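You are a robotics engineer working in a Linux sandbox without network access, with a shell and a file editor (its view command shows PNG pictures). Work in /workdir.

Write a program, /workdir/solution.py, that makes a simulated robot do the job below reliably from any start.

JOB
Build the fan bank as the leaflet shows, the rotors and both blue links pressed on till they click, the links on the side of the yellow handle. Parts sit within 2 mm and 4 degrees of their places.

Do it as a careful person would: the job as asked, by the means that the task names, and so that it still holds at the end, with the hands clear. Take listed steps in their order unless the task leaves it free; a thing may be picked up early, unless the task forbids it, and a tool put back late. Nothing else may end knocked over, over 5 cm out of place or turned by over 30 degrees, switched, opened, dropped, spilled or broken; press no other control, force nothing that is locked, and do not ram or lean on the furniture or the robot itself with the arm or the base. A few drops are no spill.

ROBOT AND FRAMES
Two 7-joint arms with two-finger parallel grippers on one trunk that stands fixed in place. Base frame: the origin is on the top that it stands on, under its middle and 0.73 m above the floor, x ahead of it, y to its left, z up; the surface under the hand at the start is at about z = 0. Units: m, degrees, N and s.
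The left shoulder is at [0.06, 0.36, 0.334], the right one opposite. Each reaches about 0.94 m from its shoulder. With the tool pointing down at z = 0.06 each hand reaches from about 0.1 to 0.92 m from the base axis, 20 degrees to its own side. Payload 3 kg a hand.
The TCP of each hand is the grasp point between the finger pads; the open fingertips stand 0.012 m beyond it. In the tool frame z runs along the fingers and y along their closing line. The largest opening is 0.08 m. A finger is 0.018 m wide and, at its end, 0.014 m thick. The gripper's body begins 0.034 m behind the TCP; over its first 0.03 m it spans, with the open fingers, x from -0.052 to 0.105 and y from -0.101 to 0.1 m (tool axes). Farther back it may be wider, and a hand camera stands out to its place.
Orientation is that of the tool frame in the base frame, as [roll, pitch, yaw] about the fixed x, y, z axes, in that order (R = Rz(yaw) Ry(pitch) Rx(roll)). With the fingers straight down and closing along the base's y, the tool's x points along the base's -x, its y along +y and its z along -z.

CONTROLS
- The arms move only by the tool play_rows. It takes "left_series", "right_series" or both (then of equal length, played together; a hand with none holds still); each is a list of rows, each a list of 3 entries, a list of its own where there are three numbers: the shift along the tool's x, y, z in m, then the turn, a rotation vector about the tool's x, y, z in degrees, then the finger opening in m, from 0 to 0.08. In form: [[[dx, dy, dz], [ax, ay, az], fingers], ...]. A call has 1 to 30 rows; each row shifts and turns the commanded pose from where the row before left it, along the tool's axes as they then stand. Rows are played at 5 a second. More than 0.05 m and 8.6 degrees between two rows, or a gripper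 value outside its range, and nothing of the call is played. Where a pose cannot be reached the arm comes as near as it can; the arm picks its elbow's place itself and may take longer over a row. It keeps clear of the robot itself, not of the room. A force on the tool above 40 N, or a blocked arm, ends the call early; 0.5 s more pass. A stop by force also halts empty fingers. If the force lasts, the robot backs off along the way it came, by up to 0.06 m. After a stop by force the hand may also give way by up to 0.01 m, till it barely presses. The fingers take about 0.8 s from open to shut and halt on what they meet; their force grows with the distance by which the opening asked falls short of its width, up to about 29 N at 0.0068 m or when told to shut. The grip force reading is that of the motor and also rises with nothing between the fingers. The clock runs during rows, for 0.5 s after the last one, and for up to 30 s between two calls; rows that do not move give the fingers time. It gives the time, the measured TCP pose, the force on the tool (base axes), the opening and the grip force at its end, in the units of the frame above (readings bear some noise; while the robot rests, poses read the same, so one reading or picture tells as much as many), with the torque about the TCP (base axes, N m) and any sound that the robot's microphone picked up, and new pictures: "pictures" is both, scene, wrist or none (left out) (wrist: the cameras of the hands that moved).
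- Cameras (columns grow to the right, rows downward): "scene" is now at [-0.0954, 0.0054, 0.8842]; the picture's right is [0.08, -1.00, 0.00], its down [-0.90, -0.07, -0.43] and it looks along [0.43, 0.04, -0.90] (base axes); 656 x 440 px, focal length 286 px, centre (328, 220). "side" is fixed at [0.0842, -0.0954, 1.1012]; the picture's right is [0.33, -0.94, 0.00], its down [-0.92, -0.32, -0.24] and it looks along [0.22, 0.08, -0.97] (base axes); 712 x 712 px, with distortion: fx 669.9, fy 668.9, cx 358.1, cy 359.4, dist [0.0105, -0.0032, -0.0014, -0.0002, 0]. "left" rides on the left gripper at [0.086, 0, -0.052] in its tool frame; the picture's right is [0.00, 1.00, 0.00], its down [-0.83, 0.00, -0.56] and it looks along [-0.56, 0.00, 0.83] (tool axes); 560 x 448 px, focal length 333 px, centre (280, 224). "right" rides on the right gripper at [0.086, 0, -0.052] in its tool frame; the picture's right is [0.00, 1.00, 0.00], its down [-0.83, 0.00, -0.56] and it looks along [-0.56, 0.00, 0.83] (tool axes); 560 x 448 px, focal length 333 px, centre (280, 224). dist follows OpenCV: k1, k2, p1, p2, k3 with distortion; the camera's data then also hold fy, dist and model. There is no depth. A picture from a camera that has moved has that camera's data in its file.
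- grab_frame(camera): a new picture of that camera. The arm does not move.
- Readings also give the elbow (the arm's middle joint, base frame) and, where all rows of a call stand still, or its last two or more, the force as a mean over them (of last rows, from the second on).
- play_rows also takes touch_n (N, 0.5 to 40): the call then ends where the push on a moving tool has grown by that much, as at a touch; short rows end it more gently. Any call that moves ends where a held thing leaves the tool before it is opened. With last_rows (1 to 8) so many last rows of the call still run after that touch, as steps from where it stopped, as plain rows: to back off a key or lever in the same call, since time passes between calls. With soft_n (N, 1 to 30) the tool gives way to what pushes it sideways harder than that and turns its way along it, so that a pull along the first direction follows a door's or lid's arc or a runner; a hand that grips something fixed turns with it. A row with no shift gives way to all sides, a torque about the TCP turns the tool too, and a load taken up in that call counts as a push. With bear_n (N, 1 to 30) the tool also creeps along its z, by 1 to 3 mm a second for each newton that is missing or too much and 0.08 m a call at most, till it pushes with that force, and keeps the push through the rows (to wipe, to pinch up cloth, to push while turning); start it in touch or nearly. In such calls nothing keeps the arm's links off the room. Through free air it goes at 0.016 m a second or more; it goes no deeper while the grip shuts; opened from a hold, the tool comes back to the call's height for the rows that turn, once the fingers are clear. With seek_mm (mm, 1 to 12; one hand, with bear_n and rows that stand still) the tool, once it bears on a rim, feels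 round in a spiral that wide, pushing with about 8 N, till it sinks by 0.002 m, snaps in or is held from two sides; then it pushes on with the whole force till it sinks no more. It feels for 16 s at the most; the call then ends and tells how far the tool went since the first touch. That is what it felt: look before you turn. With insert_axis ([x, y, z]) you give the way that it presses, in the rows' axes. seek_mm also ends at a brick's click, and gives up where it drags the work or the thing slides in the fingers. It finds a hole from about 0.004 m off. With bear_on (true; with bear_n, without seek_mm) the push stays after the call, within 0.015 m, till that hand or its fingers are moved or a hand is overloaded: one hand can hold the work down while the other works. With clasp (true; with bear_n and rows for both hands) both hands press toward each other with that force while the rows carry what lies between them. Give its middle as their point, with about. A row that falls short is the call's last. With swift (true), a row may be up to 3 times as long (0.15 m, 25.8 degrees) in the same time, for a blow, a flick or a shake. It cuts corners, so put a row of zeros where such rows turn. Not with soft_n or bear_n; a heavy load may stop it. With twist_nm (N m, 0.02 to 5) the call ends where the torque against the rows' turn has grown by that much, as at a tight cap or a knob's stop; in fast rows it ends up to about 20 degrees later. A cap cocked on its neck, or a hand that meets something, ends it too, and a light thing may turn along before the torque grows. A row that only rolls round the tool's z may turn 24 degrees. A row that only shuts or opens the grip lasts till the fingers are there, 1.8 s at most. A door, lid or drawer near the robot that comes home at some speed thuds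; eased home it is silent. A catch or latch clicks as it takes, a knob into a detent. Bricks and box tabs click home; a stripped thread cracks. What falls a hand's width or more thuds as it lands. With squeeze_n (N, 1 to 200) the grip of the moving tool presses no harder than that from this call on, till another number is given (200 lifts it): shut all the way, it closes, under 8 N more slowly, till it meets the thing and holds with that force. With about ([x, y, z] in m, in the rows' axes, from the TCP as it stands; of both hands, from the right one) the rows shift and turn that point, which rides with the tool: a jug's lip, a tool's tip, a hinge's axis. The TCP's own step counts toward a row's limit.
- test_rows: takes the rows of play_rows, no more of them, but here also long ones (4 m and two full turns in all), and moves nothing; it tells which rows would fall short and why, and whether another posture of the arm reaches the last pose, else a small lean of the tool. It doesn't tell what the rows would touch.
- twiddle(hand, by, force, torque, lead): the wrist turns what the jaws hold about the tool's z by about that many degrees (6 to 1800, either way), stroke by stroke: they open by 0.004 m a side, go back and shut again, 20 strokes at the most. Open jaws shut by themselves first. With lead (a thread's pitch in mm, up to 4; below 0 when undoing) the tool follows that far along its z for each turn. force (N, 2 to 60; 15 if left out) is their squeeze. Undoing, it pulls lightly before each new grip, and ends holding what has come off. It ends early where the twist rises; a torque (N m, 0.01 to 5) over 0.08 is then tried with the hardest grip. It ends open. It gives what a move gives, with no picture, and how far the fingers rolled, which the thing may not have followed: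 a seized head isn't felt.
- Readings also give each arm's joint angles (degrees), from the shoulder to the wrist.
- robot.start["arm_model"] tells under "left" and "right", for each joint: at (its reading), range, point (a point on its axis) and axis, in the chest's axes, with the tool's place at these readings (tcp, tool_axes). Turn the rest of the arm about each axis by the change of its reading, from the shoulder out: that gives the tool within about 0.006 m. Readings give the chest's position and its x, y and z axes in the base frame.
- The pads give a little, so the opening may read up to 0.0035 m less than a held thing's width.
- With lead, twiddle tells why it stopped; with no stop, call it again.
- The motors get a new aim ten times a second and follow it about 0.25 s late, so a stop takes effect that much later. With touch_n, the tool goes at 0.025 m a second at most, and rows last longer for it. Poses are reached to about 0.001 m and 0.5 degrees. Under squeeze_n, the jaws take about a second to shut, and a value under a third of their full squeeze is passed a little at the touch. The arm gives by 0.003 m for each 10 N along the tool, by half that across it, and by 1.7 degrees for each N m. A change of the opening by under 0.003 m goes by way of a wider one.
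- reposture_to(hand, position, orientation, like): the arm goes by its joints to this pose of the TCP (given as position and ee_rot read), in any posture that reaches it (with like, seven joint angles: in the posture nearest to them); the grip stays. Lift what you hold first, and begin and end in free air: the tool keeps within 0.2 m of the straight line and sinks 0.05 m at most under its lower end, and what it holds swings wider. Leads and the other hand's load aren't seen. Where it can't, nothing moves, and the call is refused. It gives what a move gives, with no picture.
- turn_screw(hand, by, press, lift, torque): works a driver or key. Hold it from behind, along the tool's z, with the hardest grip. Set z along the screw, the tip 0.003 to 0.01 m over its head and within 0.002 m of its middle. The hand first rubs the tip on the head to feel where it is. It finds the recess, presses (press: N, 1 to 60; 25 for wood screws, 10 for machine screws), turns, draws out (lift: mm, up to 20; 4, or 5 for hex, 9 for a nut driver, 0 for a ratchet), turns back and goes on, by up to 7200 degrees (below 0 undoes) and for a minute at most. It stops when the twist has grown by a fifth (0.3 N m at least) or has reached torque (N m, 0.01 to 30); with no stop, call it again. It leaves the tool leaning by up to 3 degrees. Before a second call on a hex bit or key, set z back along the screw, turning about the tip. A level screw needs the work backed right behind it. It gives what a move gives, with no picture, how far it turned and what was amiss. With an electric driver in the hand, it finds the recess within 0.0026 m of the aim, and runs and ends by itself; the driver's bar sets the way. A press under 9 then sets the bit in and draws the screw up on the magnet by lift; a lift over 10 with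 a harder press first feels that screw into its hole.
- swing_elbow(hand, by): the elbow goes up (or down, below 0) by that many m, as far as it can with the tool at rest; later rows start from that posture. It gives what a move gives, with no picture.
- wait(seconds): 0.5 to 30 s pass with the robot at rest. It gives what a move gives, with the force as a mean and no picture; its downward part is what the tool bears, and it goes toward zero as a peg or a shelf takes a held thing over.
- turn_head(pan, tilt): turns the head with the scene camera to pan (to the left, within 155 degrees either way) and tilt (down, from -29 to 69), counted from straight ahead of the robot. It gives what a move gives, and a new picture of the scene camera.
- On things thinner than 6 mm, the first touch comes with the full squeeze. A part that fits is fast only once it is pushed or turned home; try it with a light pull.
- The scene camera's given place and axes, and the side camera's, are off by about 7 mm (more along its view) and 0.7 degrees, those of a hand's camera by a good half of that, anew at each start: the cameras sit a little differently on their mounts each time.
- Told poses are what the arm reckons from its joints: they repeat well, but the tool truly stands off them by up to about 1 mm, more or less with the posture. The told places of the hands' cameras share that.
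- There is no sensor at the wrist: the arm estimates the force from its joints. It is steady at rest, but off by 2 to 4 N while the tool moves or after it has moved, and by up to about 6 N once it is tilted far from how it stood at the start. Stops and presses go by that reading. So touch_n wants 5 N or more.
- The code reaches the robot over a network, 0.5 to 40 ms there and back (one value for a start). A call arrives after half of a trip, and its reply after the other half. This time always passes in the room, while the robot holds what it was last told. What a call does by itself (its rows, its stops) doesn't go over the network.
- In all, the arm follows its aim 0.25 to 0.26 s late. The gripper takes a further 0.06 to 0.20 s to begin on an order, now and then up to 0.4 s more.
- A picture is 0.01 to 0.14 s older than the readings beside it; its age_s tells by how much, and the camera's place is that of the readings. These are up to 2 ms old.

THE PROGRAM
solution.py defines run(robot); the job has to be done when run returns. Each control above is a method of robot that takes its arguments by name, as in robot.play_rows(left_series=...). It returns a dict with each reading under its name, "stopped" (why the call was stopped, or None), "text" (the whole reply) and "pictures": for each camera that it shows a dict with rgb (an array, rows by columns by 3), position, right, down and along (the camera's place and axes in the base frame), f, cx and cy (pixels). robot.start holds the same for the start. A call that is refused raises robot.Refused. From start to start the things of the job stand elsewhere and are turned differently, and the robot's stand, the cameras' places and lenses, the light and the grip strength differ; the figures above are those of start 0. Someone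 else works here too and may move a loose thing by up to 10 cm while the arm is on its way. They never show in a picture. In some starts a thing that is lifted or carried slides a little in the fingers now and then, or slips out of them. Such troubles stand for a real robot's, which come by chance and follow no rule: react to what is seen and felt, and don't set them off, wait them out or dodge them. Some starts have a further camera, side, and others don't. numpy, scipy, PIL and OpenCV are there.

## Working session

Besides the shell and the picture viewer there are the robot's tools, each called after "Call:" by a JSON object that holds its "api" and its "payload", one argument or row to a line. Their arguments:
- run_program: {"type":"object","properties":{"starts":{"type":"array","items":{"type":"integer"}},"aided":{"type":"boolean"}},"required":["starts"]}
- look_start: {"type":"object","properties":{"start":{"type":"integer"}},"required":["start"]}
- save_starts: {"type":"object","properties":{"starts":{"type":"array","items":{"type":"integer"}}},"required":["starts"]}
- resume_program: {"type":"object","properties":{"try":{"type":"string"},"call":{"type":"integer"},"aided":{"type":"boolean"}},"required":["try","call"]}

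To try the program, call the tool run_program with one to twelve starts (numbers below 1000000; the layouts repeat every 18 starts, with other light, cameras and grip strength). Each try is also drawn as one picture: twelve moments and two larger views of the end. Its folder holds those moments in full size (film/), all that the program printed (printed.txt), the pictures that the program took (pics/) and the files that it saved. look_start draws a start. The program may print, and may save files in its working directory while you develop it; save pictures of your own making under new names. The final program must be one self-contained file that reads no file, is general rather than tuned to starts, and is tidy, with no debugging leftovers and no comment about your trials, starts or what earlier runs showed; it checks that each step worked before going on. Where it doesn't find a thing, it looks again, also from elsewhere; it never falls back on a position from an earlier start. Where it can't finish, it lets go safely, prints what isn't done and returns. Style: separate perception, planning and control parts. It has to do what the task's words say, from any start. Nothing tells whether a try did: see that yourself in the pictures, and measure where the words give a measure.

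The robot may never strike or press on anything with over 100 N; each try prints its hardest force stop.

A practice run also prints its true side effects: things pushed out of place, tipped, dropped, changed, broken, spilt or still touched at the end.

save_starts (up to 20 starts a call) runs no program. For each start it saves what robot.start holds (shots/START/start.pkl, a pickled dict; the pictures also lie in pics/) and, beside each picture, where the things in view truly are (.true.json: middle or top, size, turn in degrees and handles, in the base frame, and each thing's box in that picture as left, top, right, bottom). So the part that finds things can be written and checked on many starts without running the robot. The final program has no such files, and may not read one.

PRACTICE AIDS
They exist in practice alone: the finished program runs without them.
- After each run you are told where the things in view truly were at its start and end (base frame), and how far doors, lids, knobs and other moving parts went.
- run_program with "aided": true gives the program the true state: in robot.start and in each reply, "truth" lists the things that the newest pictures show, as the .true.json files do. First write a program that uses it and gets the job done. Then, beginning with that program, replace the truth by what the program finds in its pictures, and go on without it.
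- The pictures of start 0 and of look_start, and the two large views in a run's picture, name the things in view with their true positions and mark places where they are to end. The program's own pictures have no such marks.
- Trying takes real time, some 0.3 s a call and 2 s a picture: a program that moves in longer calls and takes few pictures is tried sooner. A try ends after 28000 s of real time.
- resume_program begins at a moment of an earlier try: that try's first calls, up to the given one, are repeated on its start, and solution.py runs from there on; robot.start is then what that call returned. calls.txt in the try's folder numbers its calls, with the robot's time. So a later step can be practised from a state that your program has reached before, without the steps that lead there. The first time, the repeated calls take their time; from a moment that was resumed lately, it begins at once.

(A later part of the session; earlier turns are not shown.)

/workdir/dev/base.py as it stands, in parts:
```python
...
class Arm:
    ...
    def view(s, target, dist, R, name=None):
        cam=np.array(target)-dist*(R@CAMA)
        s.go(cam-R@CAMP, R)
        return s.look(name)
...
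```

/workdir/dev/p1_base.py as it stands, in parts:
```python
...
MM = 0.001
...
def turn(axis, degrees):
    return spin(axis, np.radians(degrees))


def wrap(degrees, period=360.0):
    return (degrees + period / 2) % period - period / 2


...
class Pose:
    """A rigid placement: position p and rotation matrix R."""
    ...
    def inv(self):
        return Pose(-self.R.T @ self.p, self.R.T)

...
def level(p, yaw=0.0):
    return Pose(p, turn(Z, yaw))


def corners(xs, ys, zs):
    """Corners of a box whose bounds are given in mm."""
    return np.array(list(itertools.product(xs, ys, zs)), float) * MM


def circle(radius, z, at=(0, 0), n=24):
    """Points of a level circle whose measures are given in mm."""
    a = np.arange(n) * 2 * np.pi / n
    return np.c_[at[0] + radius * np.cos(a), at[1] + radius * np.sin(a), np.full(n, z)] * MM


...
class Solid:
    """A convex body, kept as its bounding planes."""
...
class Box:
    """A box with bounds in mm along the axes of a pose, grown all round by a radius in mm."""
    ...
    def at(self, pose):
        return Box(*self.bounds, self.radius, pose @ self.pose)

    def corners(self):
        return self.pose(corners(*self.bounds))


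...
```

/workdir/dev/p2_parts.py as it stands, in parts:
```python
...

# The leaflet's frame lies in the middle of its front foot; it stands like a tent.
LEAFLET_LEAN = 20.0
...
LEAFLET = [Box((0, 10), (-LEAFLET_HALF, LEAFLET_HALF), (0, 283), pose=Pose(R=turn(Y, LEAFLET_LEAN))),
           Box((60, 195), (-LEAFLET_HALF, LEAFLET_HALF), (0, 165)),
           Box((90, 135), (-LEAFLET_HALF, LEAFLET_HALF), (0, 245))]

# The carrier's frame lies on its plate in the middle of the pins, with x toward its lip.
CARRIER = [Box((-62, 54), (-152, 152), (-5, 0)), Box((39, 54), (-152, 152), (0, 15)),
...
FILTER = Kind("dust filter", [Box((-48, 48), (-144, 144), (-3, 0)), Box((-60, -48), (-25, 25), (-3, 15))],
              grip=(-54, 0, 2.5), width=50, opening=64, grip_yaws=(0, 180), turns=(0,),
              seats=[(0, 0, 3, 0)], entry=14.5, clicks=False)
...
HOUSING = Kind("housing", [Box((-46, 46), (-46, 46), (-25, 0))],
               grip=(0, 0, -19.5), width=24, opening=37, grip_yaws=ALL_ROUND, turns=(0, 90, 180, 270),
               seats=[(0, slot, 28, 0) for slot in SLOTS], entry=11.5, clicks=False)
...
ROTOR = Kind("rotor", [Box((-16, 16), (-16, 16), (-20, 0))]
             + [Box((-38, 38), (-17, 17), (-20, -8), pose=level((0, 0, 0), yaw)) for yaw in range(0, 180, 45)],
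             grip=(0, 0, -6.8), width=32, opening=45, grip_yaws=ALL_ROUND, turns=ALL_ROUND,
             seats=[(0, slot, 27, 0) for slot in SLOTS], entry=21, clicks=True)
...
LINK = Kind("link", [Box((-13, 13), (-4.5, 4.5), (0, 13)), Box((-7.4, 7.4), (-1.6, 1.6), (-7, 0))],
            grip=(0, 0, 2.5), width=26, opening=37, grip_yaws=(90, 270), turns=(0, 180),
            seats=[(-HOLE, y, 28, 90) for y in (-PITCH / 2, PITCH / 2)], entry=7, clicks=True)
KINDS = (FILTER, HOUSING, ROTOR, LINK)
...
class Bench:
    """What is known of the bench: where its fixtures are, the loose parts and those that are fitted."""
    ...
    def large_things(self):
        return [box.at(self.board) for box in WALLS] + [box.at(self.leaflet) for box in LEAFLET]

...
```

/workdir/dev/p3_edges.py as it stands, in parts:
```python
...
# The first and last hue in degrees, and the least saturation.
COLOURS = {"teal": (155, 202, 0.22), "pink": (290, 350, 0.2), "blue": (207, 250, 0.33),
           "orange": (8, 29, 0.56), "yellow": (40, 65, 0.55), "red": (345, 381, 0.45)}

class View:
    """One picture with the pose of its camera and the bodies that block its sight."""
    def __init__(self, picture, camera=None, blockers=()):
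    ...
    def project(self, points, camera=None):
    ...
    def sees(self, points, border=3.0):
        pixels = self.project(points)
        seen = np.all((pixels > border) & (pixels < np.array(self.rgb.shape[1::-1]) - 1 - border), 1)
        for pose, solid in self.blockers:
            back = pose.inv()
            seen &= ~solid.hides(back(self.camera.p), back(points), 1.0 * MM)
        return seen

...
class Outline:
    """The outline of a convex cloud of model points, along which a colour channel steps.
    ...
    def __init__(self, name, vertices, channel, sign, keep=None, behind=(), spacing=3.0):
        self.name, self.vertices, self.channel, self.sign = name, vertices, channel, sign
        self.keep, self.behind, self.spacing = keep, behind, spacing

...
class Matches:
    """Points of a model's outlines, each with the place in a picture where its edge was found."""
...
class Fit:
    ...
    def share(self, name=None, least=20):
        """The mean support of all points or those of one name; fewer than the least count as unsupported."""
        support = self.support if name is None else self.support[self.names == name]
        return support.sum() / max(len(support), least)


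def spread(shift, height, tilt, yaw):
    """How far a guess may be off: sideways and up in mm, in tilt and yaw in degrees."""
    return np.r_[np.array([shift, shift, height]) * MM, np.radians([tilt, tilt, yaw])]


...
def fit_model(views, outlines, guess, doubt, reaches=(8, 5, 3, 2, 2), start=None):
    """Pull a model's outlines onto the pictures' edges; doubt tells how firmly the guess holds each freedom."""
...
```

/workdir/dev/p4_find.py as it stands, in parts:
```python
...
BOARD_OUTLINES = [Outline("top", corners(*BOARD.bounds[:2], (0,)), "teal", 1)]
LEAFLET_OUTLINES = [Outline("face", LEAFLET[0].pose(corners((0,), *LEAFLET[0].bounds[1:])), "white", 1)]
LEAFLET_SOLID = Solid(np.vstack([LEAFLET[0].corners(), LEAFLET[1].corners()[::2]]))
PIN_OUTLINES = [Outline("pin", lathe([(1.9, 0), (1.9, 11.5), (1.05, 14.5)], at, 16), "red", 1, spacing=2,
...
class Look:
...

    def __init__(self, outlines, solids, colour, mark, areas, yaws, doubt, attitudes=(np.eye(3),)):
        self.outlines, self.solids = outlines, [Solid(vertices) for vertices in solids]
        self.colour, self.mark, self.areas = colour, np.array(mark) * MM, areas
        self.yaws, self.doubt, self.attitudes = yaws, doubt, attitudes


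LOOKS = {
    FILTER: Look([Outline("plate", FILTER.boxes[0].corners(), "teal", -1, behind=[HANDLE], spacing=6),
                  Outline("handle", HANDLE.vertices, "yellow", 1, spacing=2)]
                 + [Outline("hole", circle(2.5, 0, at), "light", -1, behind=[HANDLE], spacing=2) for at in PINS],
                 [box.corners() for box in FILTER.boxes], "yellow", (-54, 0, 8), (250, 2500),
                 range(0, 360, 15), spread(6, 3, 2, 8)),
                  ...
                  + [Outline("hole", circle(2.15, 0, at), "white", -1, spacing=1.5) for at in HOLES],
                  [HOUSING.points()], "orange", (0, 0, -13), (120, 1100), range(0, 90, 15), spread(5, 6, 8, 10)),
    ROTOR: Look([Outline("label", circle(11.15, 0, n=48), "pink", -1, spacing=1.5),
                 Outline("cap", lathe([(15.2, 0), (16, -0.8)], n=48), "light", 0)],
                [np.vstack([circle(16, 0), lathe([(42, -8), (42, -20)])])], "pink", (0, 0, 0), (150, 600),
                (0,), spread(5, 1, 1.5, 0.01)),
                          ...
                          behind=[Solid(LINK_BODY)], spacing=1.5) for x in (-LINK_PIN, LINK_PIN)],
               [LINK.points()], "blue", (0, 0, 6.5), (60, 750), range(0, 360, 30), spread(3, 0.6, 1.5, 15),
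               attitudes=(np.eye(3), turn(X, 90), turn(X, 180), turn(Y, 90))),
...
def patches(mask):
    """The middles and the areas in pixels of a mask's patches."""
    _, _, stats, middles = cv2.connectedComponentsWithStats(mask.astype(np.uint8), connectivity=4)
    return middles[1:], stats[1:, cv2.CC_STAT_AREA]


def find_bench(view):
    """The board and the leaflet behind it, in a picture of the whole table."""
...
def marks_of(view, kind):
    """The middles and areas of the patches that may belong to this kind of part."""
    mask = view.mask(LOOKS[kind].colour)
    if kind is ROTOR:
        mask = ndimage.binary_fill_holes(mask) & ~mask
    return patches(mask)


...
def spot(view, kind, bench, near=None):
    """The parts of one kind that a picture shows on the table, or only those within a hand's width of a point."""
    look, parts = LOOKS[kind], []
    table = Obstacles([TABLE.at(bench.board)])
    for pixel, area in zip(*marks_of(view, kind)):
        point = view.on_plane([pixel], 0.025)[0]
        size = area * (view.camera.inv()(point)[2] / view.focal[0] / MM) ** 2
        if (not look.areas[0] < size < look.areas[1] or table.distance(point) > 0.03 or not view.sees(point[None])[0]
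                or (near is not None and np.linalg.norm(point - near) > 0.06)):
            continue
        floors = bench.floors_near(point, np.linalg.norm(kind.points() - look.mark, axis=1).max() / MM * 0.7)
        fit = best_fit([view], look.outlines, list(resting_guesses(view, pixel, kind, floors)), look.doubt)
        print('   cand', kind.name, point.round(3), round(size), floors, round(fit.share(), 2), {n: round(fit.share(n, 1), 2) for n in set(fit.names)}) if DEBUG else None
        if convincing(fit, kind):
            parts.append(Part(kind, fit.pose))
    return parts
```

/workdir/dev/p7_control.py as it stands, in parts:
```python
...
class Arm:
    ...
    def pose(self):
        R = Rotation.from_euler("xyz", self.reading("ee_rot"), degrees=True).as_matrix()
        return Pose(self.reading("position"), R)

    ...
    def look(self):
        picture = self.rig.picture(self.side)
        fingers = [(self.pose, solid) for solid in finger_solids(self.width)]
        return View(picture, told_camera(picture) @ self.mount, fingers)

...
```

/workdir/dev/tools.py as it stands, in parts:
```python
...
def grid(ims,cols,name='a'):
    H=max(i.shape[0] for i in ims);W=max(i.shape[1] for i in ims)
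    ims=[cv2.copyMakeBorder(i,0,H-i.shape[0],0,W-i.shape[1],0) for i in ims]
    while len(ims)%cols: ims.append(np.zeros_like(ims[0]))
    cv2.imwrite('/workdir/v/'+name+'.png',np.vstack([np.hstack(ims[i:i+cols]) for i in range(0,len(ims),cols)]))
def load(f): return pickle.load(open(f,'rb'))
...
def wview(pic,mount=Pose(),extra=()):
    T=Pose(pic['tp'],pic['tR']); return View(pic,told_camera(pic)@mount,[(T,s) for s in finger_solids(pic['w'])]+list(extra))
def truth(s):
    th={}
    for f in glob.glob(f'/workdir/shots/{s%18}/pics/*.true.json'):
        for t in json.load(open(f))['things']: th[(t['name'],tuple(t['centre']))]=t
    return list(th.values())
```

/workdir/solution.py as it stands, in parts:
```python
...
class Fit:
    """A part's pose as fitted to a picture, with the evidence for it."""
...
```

View /workdir/v/a.png

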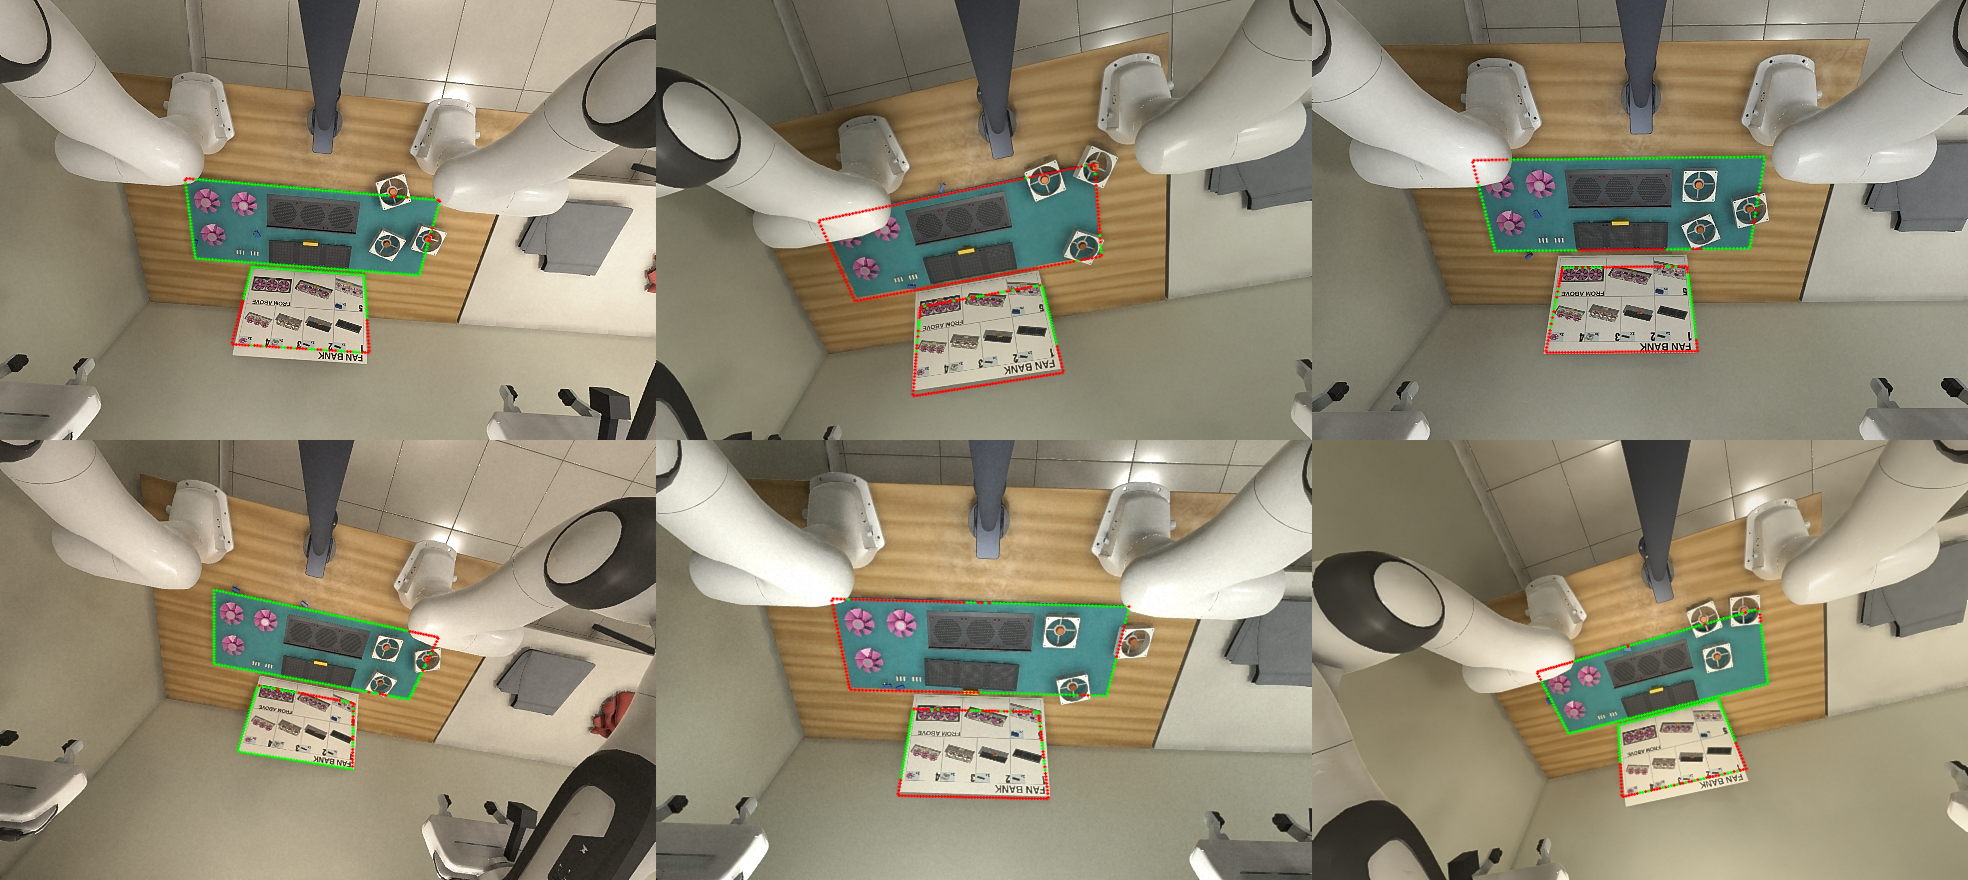

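```bash
cd /workdir && cat > dev/t_leaf.py <<'E'
for f in ('p1_base','p2_parts','p3_edges','p4_find','tools'): exec(open(f'/workdir/dev/{f}.py').read())
ims=[];V=[]
for D in sorted(glob.glob('/workdir/runs/00[89]_start*')):
    pic=load(D+'/scene.pkl'); v=View(pic); b=find_bench(v); T={t['name']:t for t in truth(int(D.split('start')[1]))}
    B=level([*T['teal work board']['centre'][:2],0.014]); f=fit_model([v],BOARD_OUTLINES,b.board,spread(30,10,0.7,3),(6,4,3,2,2))
    v.camera=B@f.pose.inv()@v.camera; t=T['fan leaflet']
    L=level([*t['centre'][:2],0],t['yaw']+90)@Pose([-0.097,0,0]); V.append((v,L))
print(t)
for lean in (15,17.5,20,22.5,25,30):
    print(lean,[ (n,round(np.mean([Fit(L,Matches([v],[Outline('f',Pose(R=turn(Y,lean))(corners((0,),(-210,210),(0,n))),'white',1)],L,2)).share() for v,L in V]),2)) for n in (280,290,297,305,312,320,330)])
v,L=V[0]
for v,L in V[:3]:
    im=cv2.resize(v.rgb[...,::-1],None,fx=3,fy=3,interpolation=cv2.INTER_CUBIC)
    for p in v.project(L(LEAFLET[0].pose(corners((0,),(-210,210),(0,283,297))))): cv2.circle(im,tuple(((p+.5)*3).astype(int)),3,(0,0,255),-1)
    c=v.project(L([0.05,0,0.14]))*3; ims.append(cv2.getRectSubPix(im,(600,480),tuple(map(float,c))))
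grid(ims,3)
E
python dev/t_leaf.py
```

```text
{'name': 'fan leaflet', 'centre': [0.631, 0.026, 0.133], 'size': [0.42, 0.193, 0.265], 'yaw': -90.0, 'tilt': 0, 'foot_top_z': [0.0, 0.265], 'box': [0, 0, 400, 373]}
15 [(280, np.float64(0.34)), (290, np.float64(0.31)), (297, np.float64(0.36)), (305, np.float64(0.32)), (312, np.float64(0.29)), (320, np.float64(0.28)), (330, np.float64(0.45))]
17.5 [(280, np.float64(0.32)), (290, np.float64(0.4)), (297, np.float64(0.32)), (305, np.float64(0.32)), (312, np.float64(0.3)), (320, np.float64(0.3)), (330, np.float64(0.32))]
20 [(280, np.float64(0.37)), (290, np.float64(0.34)), (297, np.float64(0.39)), (305, np.float64(0.33)), (312, np.float64(0.32)), (320, np.float64(0.59)), (330, np.float64(0.3))]
22.5 [(280, np.float64(0.48)), (290, np.float64(0.44)), (297, np.float64(0.39)), (305, np.float64(0.38)), (312, np.float64(0.43)), (320, np.float64(0.39)), (330, np.float64(0.34))]
25 [(280, np.float64(0.47)), (290, np.float64(0.48)), (297, np.float64(0.44)), (305, np.float64(0.42)), (312, np.float64(0.72)), (320, np.float64(0.41)), (330, np.float64(0.41))]
30 [(280, np.float64(0.57)), (290, np.float64(0.52)), (297, np.float64(0.51)), (305, np.float64(0.77)), (312, np.float64(0.52)), (320, np.float64(0.49)), (330, np.float64(0.49))]
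```

View /workdir/v/a.png

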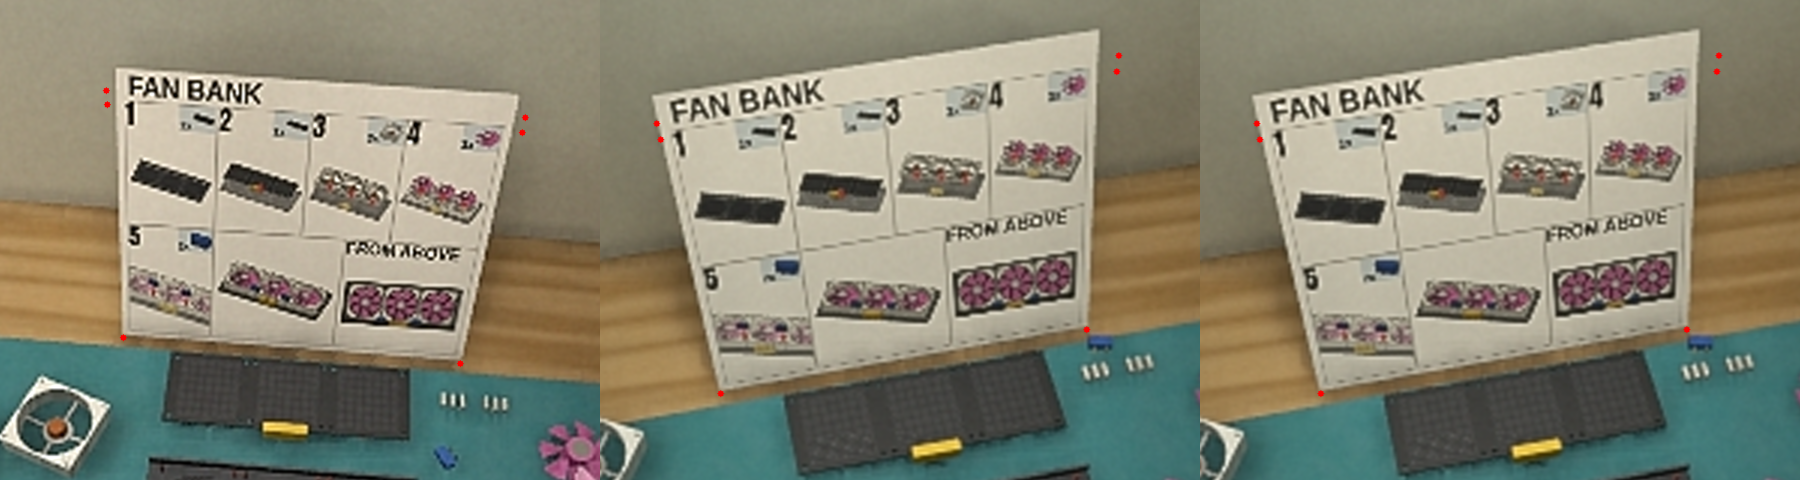

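```bash
cd /workdir && python - <<'E'
s=open('dev/p2_parts.py').read()
a=s.index("# The leaflet's frame"); b=s.index("# The carrier's frame")
s=s[:a]+'''# The leaflet's frame lies in the middle of its front foot, from which it leans back.
LEAFLET = Box((0, 170), (-210, 210), (0, 305), pose=Pose(R=turn(Y, 30)))

'''+s[b:]
s=s.replace("+ [box.at(self.leaflet) for box in LEAFLET]","+ [LEAFLET.at(self.leaflet)]")
open('dev/p2_parts.py','w').write(s)
s=open('dev/p4_find.py').read()
s=s.replace('LEAFLET[0].pose(corners((0,), *LEAFLET[0].bounds[1:]))','LEAFLET.pose(corners((0,), *LEAFLET.bounds[1:]))')
s=s.replace('Solid(np.vstack([LEAFLET[0].corners(), LEAFLET[1].corners()[::2]]))','Solid(LEAFLET.corners())')
open('dev/p4_find.py','w').write(s)
E
python dev/t_f1.py | grep board
cat > dev/t_f2.py <<'E'
for f in ('p1_base','p2_parts','p3_edges','p4_find','tools'): exec(open(f'/workdir/dev/{f}.py').read())
cals=load('/workdir/dev/cals.pkl')
def setup(D):
    r=cals[D]; B=level(Pose(*r['right'][2:])([0.06,0,-0.005]),0); b=Bench(B,B@Pose(*r['leaf']))
    def V(n):
        pic=load(D+'/'+n+'.pkl'); return wview(pic,Pose(*r[pic['side']][:2]),[(b.leaflet,LEAFLET_SOLID)]),pic
    return b,V
CEN={FILTER:(-6,0,6),HOUSING:(0,0,-12.5),ROTOR:(0,0,-10),LINK:(0,0,3)}
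def compare(p,T):
    c=p.pose(np.array(CEN[p.kind])*MM); t=min((t for t in T if p.kind.name in t['name']),key=lambda t:np.linalg.norm(c-t['centre']))
    per={FILTER:360,HOUSING:90,ROTOR:1e-9,LINK:180}[p.kind]
    return '%s d%s dyaw %.1f tilt %.0f/%d'%(p.kind.name,((c-t['centre'])*1000).round(1),wrap(p.pose.yaw-t['yaw']-90*(p.kind is FILTER),per),p.pose.tilt,t['tilt'])
if __name__=='__main__':
  DEBUG=len(sys.argv)>2
  for D in cals:
    b,V=setup(D)
    for n in sorted(glob.glob(D+'/'+sys.argv[1]+'.pkl')):
        n=os.path.basename(n)[:-4]; v,pic=V(n); t0=time.time()
        kinds=[k for k in KINDS if not pic['part'] or k.name in pic['part']['name']]
        parts=[p for k in kinds for p in spot(v,k,b,pic['part'] and np.array(pic['part']['centre']))]
        print(D[-7:],n,'%.1fs'%(time.time()-t0),'|',' | '.join(compare(p,pic['truth']+truth(int(D.split('start')[1]))) for p in parts))
E
python dev/t_f2.py 'over*'
```

```text
s/008_start0 board [363.2 -13.2  14. ] rpy [ 0.   0.  -0.5] [0.36, -0.015, 0.012] leaf rel [175.7  -0.2 -14. ] rpy [ 0.   0.  -0.2] [0.173 0.   ] 0.2s
s/009_start1 board [ 309.1 -161.3   14. ] rpy [0.  0.  0.4] [0.31, -0.165, 0.012] leaf rel [175.8  -0.  -14. ] rpy [ 0.   0.  -0.5] [0.173 0.   ] 0.2s
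/009_start10 board [300.6 -68.4  14. ] rpy [ 0.   0.  -0.4] [0.31, -0.065, 0.012] leaf rel [175.6  -0.1 -14. ] rpy [ 0.   0.  -0.2] [0.173 0.   ] 0.2s
/009_start13 board [365.4  99.   14. ] rpy [0.  0.  0.2] [0.36, 0.085, 0.012] leaf rel [173.5 -17.6 -14. ] rpy [ 0.   0.  -0.3] [ 0.171 -0.018] 0.2s
s/009_start3 board [364.7  -0.5  14. ] rpy [ 0.   0.  -0.4] [0.36, -0.015, 0.012] leaf rel [175.8  -0.2 -14. ] rpy [ 0.   0.  -0.1] [0.173 0.   ] 0.2s
s/009_start6 board [ 354.  -109.2   14. ] rpy [ 0.   0.  -0.7] [0.36, -0.115, 0.012] leaf rel [171.5   8.9 -14. ] rpy [0.  0.  0.1] [0.169 0.011] 0.2s
s/009_start8 board [339.7  29.4  14. ] rpy [ 0.   0.  -0.1] [0.36, 0.035, 0.012] leaf rel [176.4  -9.4 -14. ] rpy [0.  0.  0.3] [ 0.174 -0.009] 0.2s
_start0 over_left 2.8s | dust filter d[ 0.8 -5.5 -4.6] dyaw -0.2 tilt 3/0 | housing d[ 0.7 -0.6  0.5] dyaw 0.1 tilt 11/11 | housing d[ 1.  -1.4 -0.7] dyaw -0.0 tilt 0/0
_start0 over_right 3.1s | dust filter d[ 2.9 -1.2 -0.7] dyaw -0.6 tilt 1/0 | rotor d[ 0.3 -0.3 -0.2] dyaw 0.0 tilt 0/0 | rotor d[ 1.  -0.4 -0.2] dyaw -0.0 tilt 0/0 | rotor d[ 0.3 -1.  -0.2] dyaw -0.0 tilt 0/0 | link d[ 1.8 -0.1 -0.6] dyaw 3.0 tilt 90/90 | link d[ 0.4 -2.1 -0.6] dyaw 0.0 tilt 90/90
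_start1 over_left 0.6s | housing d[-0.6  0.3 -1.1] dyaw -1.8 tilt 13/14 | housing d[-0.3  0.5 -0.9] dyaw 0.4 tilt 0/0 | housing d[-0.6  0.8 -0.6] dyaw 0.1 tilt 0/0
_start1 over_right 3.3s | dust filter d[ 1.3  3.8 -4.4] dyaw 0.0 tilt 2/0 | rotor d[0.4 0.1 0. ] dyaw -0.0 tilt 0/0 | rotor d[ 0.6  0.  -0.4] dyaw 0.0 tilt 1/0 | rotor d[ 0.5  0.3 -0.2] dyaw -0.0 tilt 0/0 | link d[ 0.4  0.6 -0. ] dyaw -1.4 tilt 1/0 | link d[ 1.5 -1.3  5. ] dyaw 1.6 tilt 1/90
start10 over_left 2.6s | dust filter d[ 2.2 -1.3 -6.5] dyaw 0.5 tilt 1/0 | housing d[-1.9  1.4  0.5] dyaw -0.0 tilt 0/0 | housing d[-1.1  2.4 -0.2] dyaw 0.5 tilt 1/0
start10 over_right 2.9s | dust filter d[-1.4  3.2 -2.9] dyaw 0.3 tilt 1/0 | rotor d[-0.9  0.4 -0.2] dyaw -0.0 tilt 0/0 | rotor d[-0.2  0.6 -0.2] dyaw 0.0 tilt 0/0 | rotor d[-0.4  1.2 -0.2] dyaw 0.0 tilt 0/0 | link d[-3.5  7.7 -0.5] dyaw 0.0 tilt 90/90 | link d[-0.4  1.7 -0. ] dyaw -0.0 tilt 0/0
start13 over_left 2.5s | dust filter d[-0.3 -1.6 -4. ] dyaw 0.0 tilt 1/0 | housing d[-1.5  0.8 -0.2] dyaw 0.6 tilt 0/0
start13 over_right 0.7s | rotor d[-0.8 -0.1 -0.3] dyaw -0.0 tilt 0/0 | rotor d[-1.3 -0.1 -0.1] dyaw -0.0 tilt 0/0 | rotor d[-0.9  0.5 -0.2] dyaw 0.0 tilt 0/0 | link d[-1.9 -0.8 -0. ] dyaw -0.5 tilt 1/0 | link d[-1.9 -0.  -0. ] dyaw 1.3 tilt 0/0
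_start3 over_left 1.4s | dust filter d[ 4.2 -1.2 -4.3] dyaw 0.5 tilt 1/0 | housing d[-0.6  0.   0.9] dyaw 0.8 tilt 10/10 | housing d[-0.2  1.4  1.6] dyaw 0.8 tilt 1/0
_start3 over_right 0.7s | rotor d[-0.7 -0.6 -0.2] dyaw 0.0 tilt 0/0 | rotor d[-0.8 -0.7 -0. ] dyaw -0.0 tilt 0/0 | rotor d[-0.8 -0.6 -0.2] dyaw -0.0 tilt 0/0 | link d[ 0.3 -0.4  5. ] dyaw 0.6 tilt 1/90 | link d[-6.6 -3.   5. ] dyaw -1.4 tilt 1/90
_start6 over_left 0.5s | housing d[-1.5  0.1  0.3] dyaw 0.3 tilt 13/13 | housing d[-1.2 -0.2  0.3] dyaw -0.2 tilt 11/11
_start6 over_right 1.3s | rotor d[-0.6  0.3 -0.3] dyaw -0.0 tilt 0/0 | rotor d[-0.7  0.5 -0.2] dyaw 0.0 tilt 0/0 | link d[ -6.1   9.7 -14.5] dyaw 3.2 tilt 90/90 | link d[-0.8 -1.2  5. ] dyaw 0.8 tilt 1/90
_start8 over_left 0.4s | housing d[ 0.3 -1.2 -1.1] dyaw -0.4 tilt 0/0 | housing d[ 0.  -1.7 -0.9] dyaw -0.2 tilt 0/0
_start8 over_right 1.8s | dust filter d[-0.5  1.7 -3. ] dyaw -0.6 tilt 1/0 | rotor d[-0.6 -0.7  0. ] dyaw 0.0 tilt 0/0 | rotor d[-0.1 -0.6 -0.2] dyaw 0.0 tilt 0/0 | rotor d[-0.2 -0.2 -0.3] dyaw 0.0 tilt 0/0 | link d[-1.3 -0.7  5. ] dyaw -0.0 tilt 0/90 | link d[  5.9  -1.7 -14.5] dyaw -1.0 tilt 90/90
```

```bash
cd /workdir && python - <<'E'
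s=open('dev/p4_find.py').read()
s=s.replace('''    mask = view.mask(LOOKS[kind].colour)
    if kind is ROTOR:
        mask = ndimage.binary_fill_holes(mask) & ~mask
    return patches(mask)
''','''    for colour in LOOKS[kind].colours:
        mask = view.mask(colour)
        yield from zip(*patches(ndimage.binary_fill_holes(mask) & ~mask if kind is ROTOR else mask))
''')
s=s.replace("for pixel, area in zip(*marks_of(view, kind)):","for pixel, area in marks_of(view, kind):")
s=s.replace("def __init__(self, outlines, solids, colour, mark","def __init__(self, outlines, solids, colours, mark").replace("self.colour, self.mark, self.areas = colour,","self.colours, self.mark, self.areas = colours,")
s=s.replace('"yellow", (-54','["yellow"], (-54').replace('"orange", (0, 0, -13), (120, 1100)','["orange", "warm"], (0, 0, -13), (150, 800)').replace('"pink", (0, 0, 0)','["pink", "rose"], (0, 0, 0)').replace('"blue", (0, 0, 6.5)','["blue"], (0, 0, 6.5)')
s=s.replace('''                or (near is not None and np.linalg.norm(point - near) > 0.06)):''','''                or (near is not None and np.linalg.norm(point - near) > 0.06)
                or any(np.linalg.norm(view.project(part.pose(look.mark)) - pixel) ** 2 < area for part in parts)):''')
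open('dev/p4_find.py','w').write(s)
s=open('dev/p3_edges.py').read()
s=s.replace('''"pink": (290, 350, 0.2), "blue": (207, 250, 0.33),
           "orange": (8, 29, 0.56),''','''"pink": (290, 350, 0.2), "rose": (280, 355, 0.11), "blue": (207, 250, 0.33),
           "orange": (8, 29, 0.56), "warm": (8, 60, 0.33),''')
open('dev/p3_edges.py','w').write(s)
E
python dev/t_f2.py 'over*' d | cut -c1-150 | grep -v "cand link" | grep -v "cand rotor.* 0\.[89]" | sed 's/np.str_//g; s/np.float64//g; s/[()]//g' | awk '/cand/{print;next}{print $1,$2,$3, gsub(/housing/,""), gsub(/rotor/,""), gsub(/link/,"")}'
```

```text
   cand dust filter [ 0.4   -0.023  0.025] 871 [0.    0.014 0.019 0.023] 0.89 {'plate': 0.93, 'hole': 0.86, 
   cand housing [0.098 0.269 0.025] 182 [0.] 0.11 {'top': 0.07, 'bore': 0.14, 'hole': 0.
   cand housing [0.195 0.234 0.025] 426 [0.    0.014] 0.86 {'top': 0.93, 'bore': 0.85, 'hole': np.f
   cand housing [0.352 0.382 0.025] 403 [0.    0.014] 0.79 {'top': 0.89, 'bore': 0.81, 'hole': np.f
   cand housing [0.201 0.262 0.025] 474 [0.    0.014] 0.18 {'top': 0.24, 'bore': 0.12, 'hole': np.f
   cand housing [0.258 0.03  0.025] 163 [0.014 0.019 0.034] 0.34 {'top': 0.44, 'bore': 0.26, 'hole'
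   cand housing [0.383 0.247 0.025] 470 [0.014] 0.79 {'top': 0.88, 'bore': 0.76, 'hole': 
_start0 over_left 3.4s 2 0 0
   cand dust filter [ 0.402 -0.014  0.025] 553 [0.    0.014 0.019 0.023] 0.84 {'plate': 0.7, 'hole': 0.87, n
_start0 over_right 3.1s 0 2 0
   cand housing [0.168 0.245 0.025] 407 [0.    0.014] 0.87 {'top': 0.91, 'bore': 0.87, 'hole': np.f
   cand housing [0.177 0.104 0.025] 367 [0.    0.014] 0.81 {'top': 0.9, 'bore': 0.85, 'hole': np.fl
   cand housing [0.411 0.19  0.025] 374 [0.014] 0.76 {'top': 0.8, 'bore': 0.84, 'hole': 
   cand housing [0.197 0.255 0.025] 398 [0.    0.014] 0.19 {'top': 0.1, 'bore': 0.14, 'hole': np.fl
   cand housing [0.151 0.118 0.025] 729 [0.    0.014] 0.15 {'top': 0.07, 'bore': 0.14, 'hole': np.f
   cand housing [0.153 0.084 0.025] 424 [0.    0.014] 0.21 {'top': 0.32, 'bore': 0.13, 'hole': np.f
_start1 over_left 1.2s 3 0 0
   cand dust filter [ 0.35  -0.158  0.025] 732 [0.    0.014 0.019 0.023] 0.81 {'plate': 0.71, 'hole': 0.89, 
_start1 over_right 3.3s 0 2 0
   cand dust filter [ 0.351 -0.069  0.025] 882 [0.    0.014 0.019 0.023] 0.85 {'plate': 0.93, 'hole': 0.9, n
   cand housing [0.311 0.32  0.025] 392 [0.    0.014] 0.83 {'top': 0.94, 'bore': 0.89, 'hole': np.f
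   cand housing [0.381 0.182 0.025] 258 [0.014] 0.84 {'top': 0.94, 'bore': 0.91, 'hole': 
   cand housing [0.235 0.164 0.025] 461 [0.014] 0.83 {'top': 0.93, 'bore': 0.89, 'hole': 
   cand housing [0.291 0.35  0.025] 195 [0.    0.014] 0.25 {'top': 0.37, 'bore': 0.13, 'hole': np.f
   cand housing [0.318 0.353 0.025] 497 [0.    0.014] 0.16 {'top': 0.12, 'bore': 0.09, 'hole': np.f
start10 over_left 3.3s 2 0 0
   cand dust filter [ 0.348 -0.057  0.025] 764 [0.    0.014 0.019 0.023] 0.87 {'plate': 0.87, 'hole': 0.91, 
start10 over_right 3.0s 0 2 0
   cand dust filter [0.399 0.079 0.025] 933 [0.    0.014 0.019 0.023] 0.85 {'plate': 0.92, 'hole': 0.93, np.
   cand housing [0.297 0.48  0.025] 406 [0.    0.014] 0.85 {'top': 0.95, 'bore': 0.93, 'hole': np.f
   cand housing [0.274 0.503 0.025] 443 [0.    0.014] 0.21 {'top': 0.15, 'bore': 0.11, 'hole': np.f
   cand housing [0.284 0.314 0.025] 477 [0.014] 0.88 {'top': 0.91, 'bore': 0.88, 'hole': 
   cand housing [0.443 0.343 0.025] 491 [0.014] 0.85 {'top': 0.95, 'bore': 0.91, 'hole': 
start13 over_left 3.1s 2 0 0
start13 over_right 0.7s 0 3 0
   cand dust filter [ 0.504 -0.038  0.025] 753 [0.    0.014] 0.74 {'plate': 0.85, 'hole': 0.89, 'han
   cand housing [0.476 0.28  0.025] 360 [0.    0.014] 0.75 {'top': 0.88, 'bore': 0.7, 'hole': np.fl
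   cand housing [0.286 0.213 0.025] 433 [0.014] 0.73 {'top': 0.77, 'bore': 0.64, 'hole': 
   cand housing [0.294 0.409 0.025] 515 [0.    0.014] 0.16 {'top': 0.15, 'bore': 0.12, 'hole': np.f
   cand housing [0.334 0.41  0.025] 452 [0.    0.014] 0.2 {'top': 0.39, 'bore': 0.1, 'hole': np.flo
   cand housing [0.511 0.276 0.025] 179 [0.    0.014] 0.23 {'top': 0.29, 'bore': 0.21, 'hole': np.f
_start3 over_left 2.0s 2 0 0
_start3 over_right 0.7s 0 3 0
   cand housing [0.197 0.241 0.025] 396 [0.    0.014] 0.8 {'top': 0.92, 'bore': 0.81, 'hole': np.fl
   cand housing [0.187 0.111 0.025] 390 [0.    0.014] 0.83 {'top': 0.91, 'bore': 0.82, 'hole': np.f
   cand housing [0.041 0.02  0.025] 300 [0.] 0.09 {'top': 0.05, 'bore': 0.23, 'hole': 0.
   cand housing [0.202 0.211 0.025] 271 [0.    0.014] 0.19 {'top': 0.26, 'bore': 0.1, 'hole': np.fl
   cand housing [0.198 0.136 0.025] 305 [0.    0.014] 0.22 {'top': 0.16, 'bore': 0.19, 'hole': np.f
   cand housing [0.202 0.087 0.025] 313 [0.    0.014] 0.22 {'top': 0.19, 'bore': 0.12, 'hole': np.f
   cand housing [ 0.34  -0.164  0.025] 163 [0.014 0.019 0.034] 0.32 {'top': 0.28, 'bore': 0.08, 'hol
_start6 over_left 1.4s 2 0 0
_start6 over_right 1.2s 0 3 0
   cand housing [0.309 0.387 0.025] 352 [0.014] 0.81 {'top': 0.93, 'bore': 0.86, 'hole': 
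   cand housing [0.5   0.329 0.025] 383 [0.    0.014] 0.87 {'top': 0.95, 'bore': 0.92, 'hole': np.f
   cand housing [0.285 0.262 0.025] 432 [0.014] 0.84 {'top': 0.9, 'bore': 0.88, 'hole': 
   cand housing [0.52  0.308 0.025] 652 [0.    0.014] 0.19 {'top': 0.14, 'bore': 0.09, 'hole': np.f
_start8 over_left 0.7s 3 0 0
   cand dust filter [0.498 0.056 0.025] 376 [0.    0.014] 0.83 {'plate': 0.84, 'hole': 0.93, 'handle
_start8 over_right 1.8s 0 2 0
```

```bash
cd /workdir && cat > /tmp/t.py <<'E'
__name__='x'; exec(open('/workdir/dev/t_f2.py').read())
ims=[]
for s,P in ((3,(0.314,0.43,0.02)),(6,(0.335,0.127,0.027))):
    b,V=setup('/workdir/runs/009_start%d'%s); v,pic=V('over_left'); c=v.project(np.array(P)); print(c,v.sees(np.array([P])))
    x,y=c.astype(int); print(cv2.cvtColor(v.rgb[y-2:y+3,x-2:x+3].astype(np.float32)/255,cv2.COLOR_RGB2HSV).mean((0,1)))
    for im in (v.rgb[...,::-1].copy(),np.dstack([v.mask('orange'),v.mask('warm'),v.mask('warm')]).astype(np.uint8)*255):
        ims.append(cv2.resize(cv2.getRectSubPix(im,(110,110),tuple(map(float,c))),None,fx=4,fy=4))
grid(ims,4)
E
python /tmp/t.py
```

```text
[391.696 202.354] [ True]
[29.771  0.565  0.998]
[237.372 249.861] [ True]
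[49.808  0.265  0.999]
```

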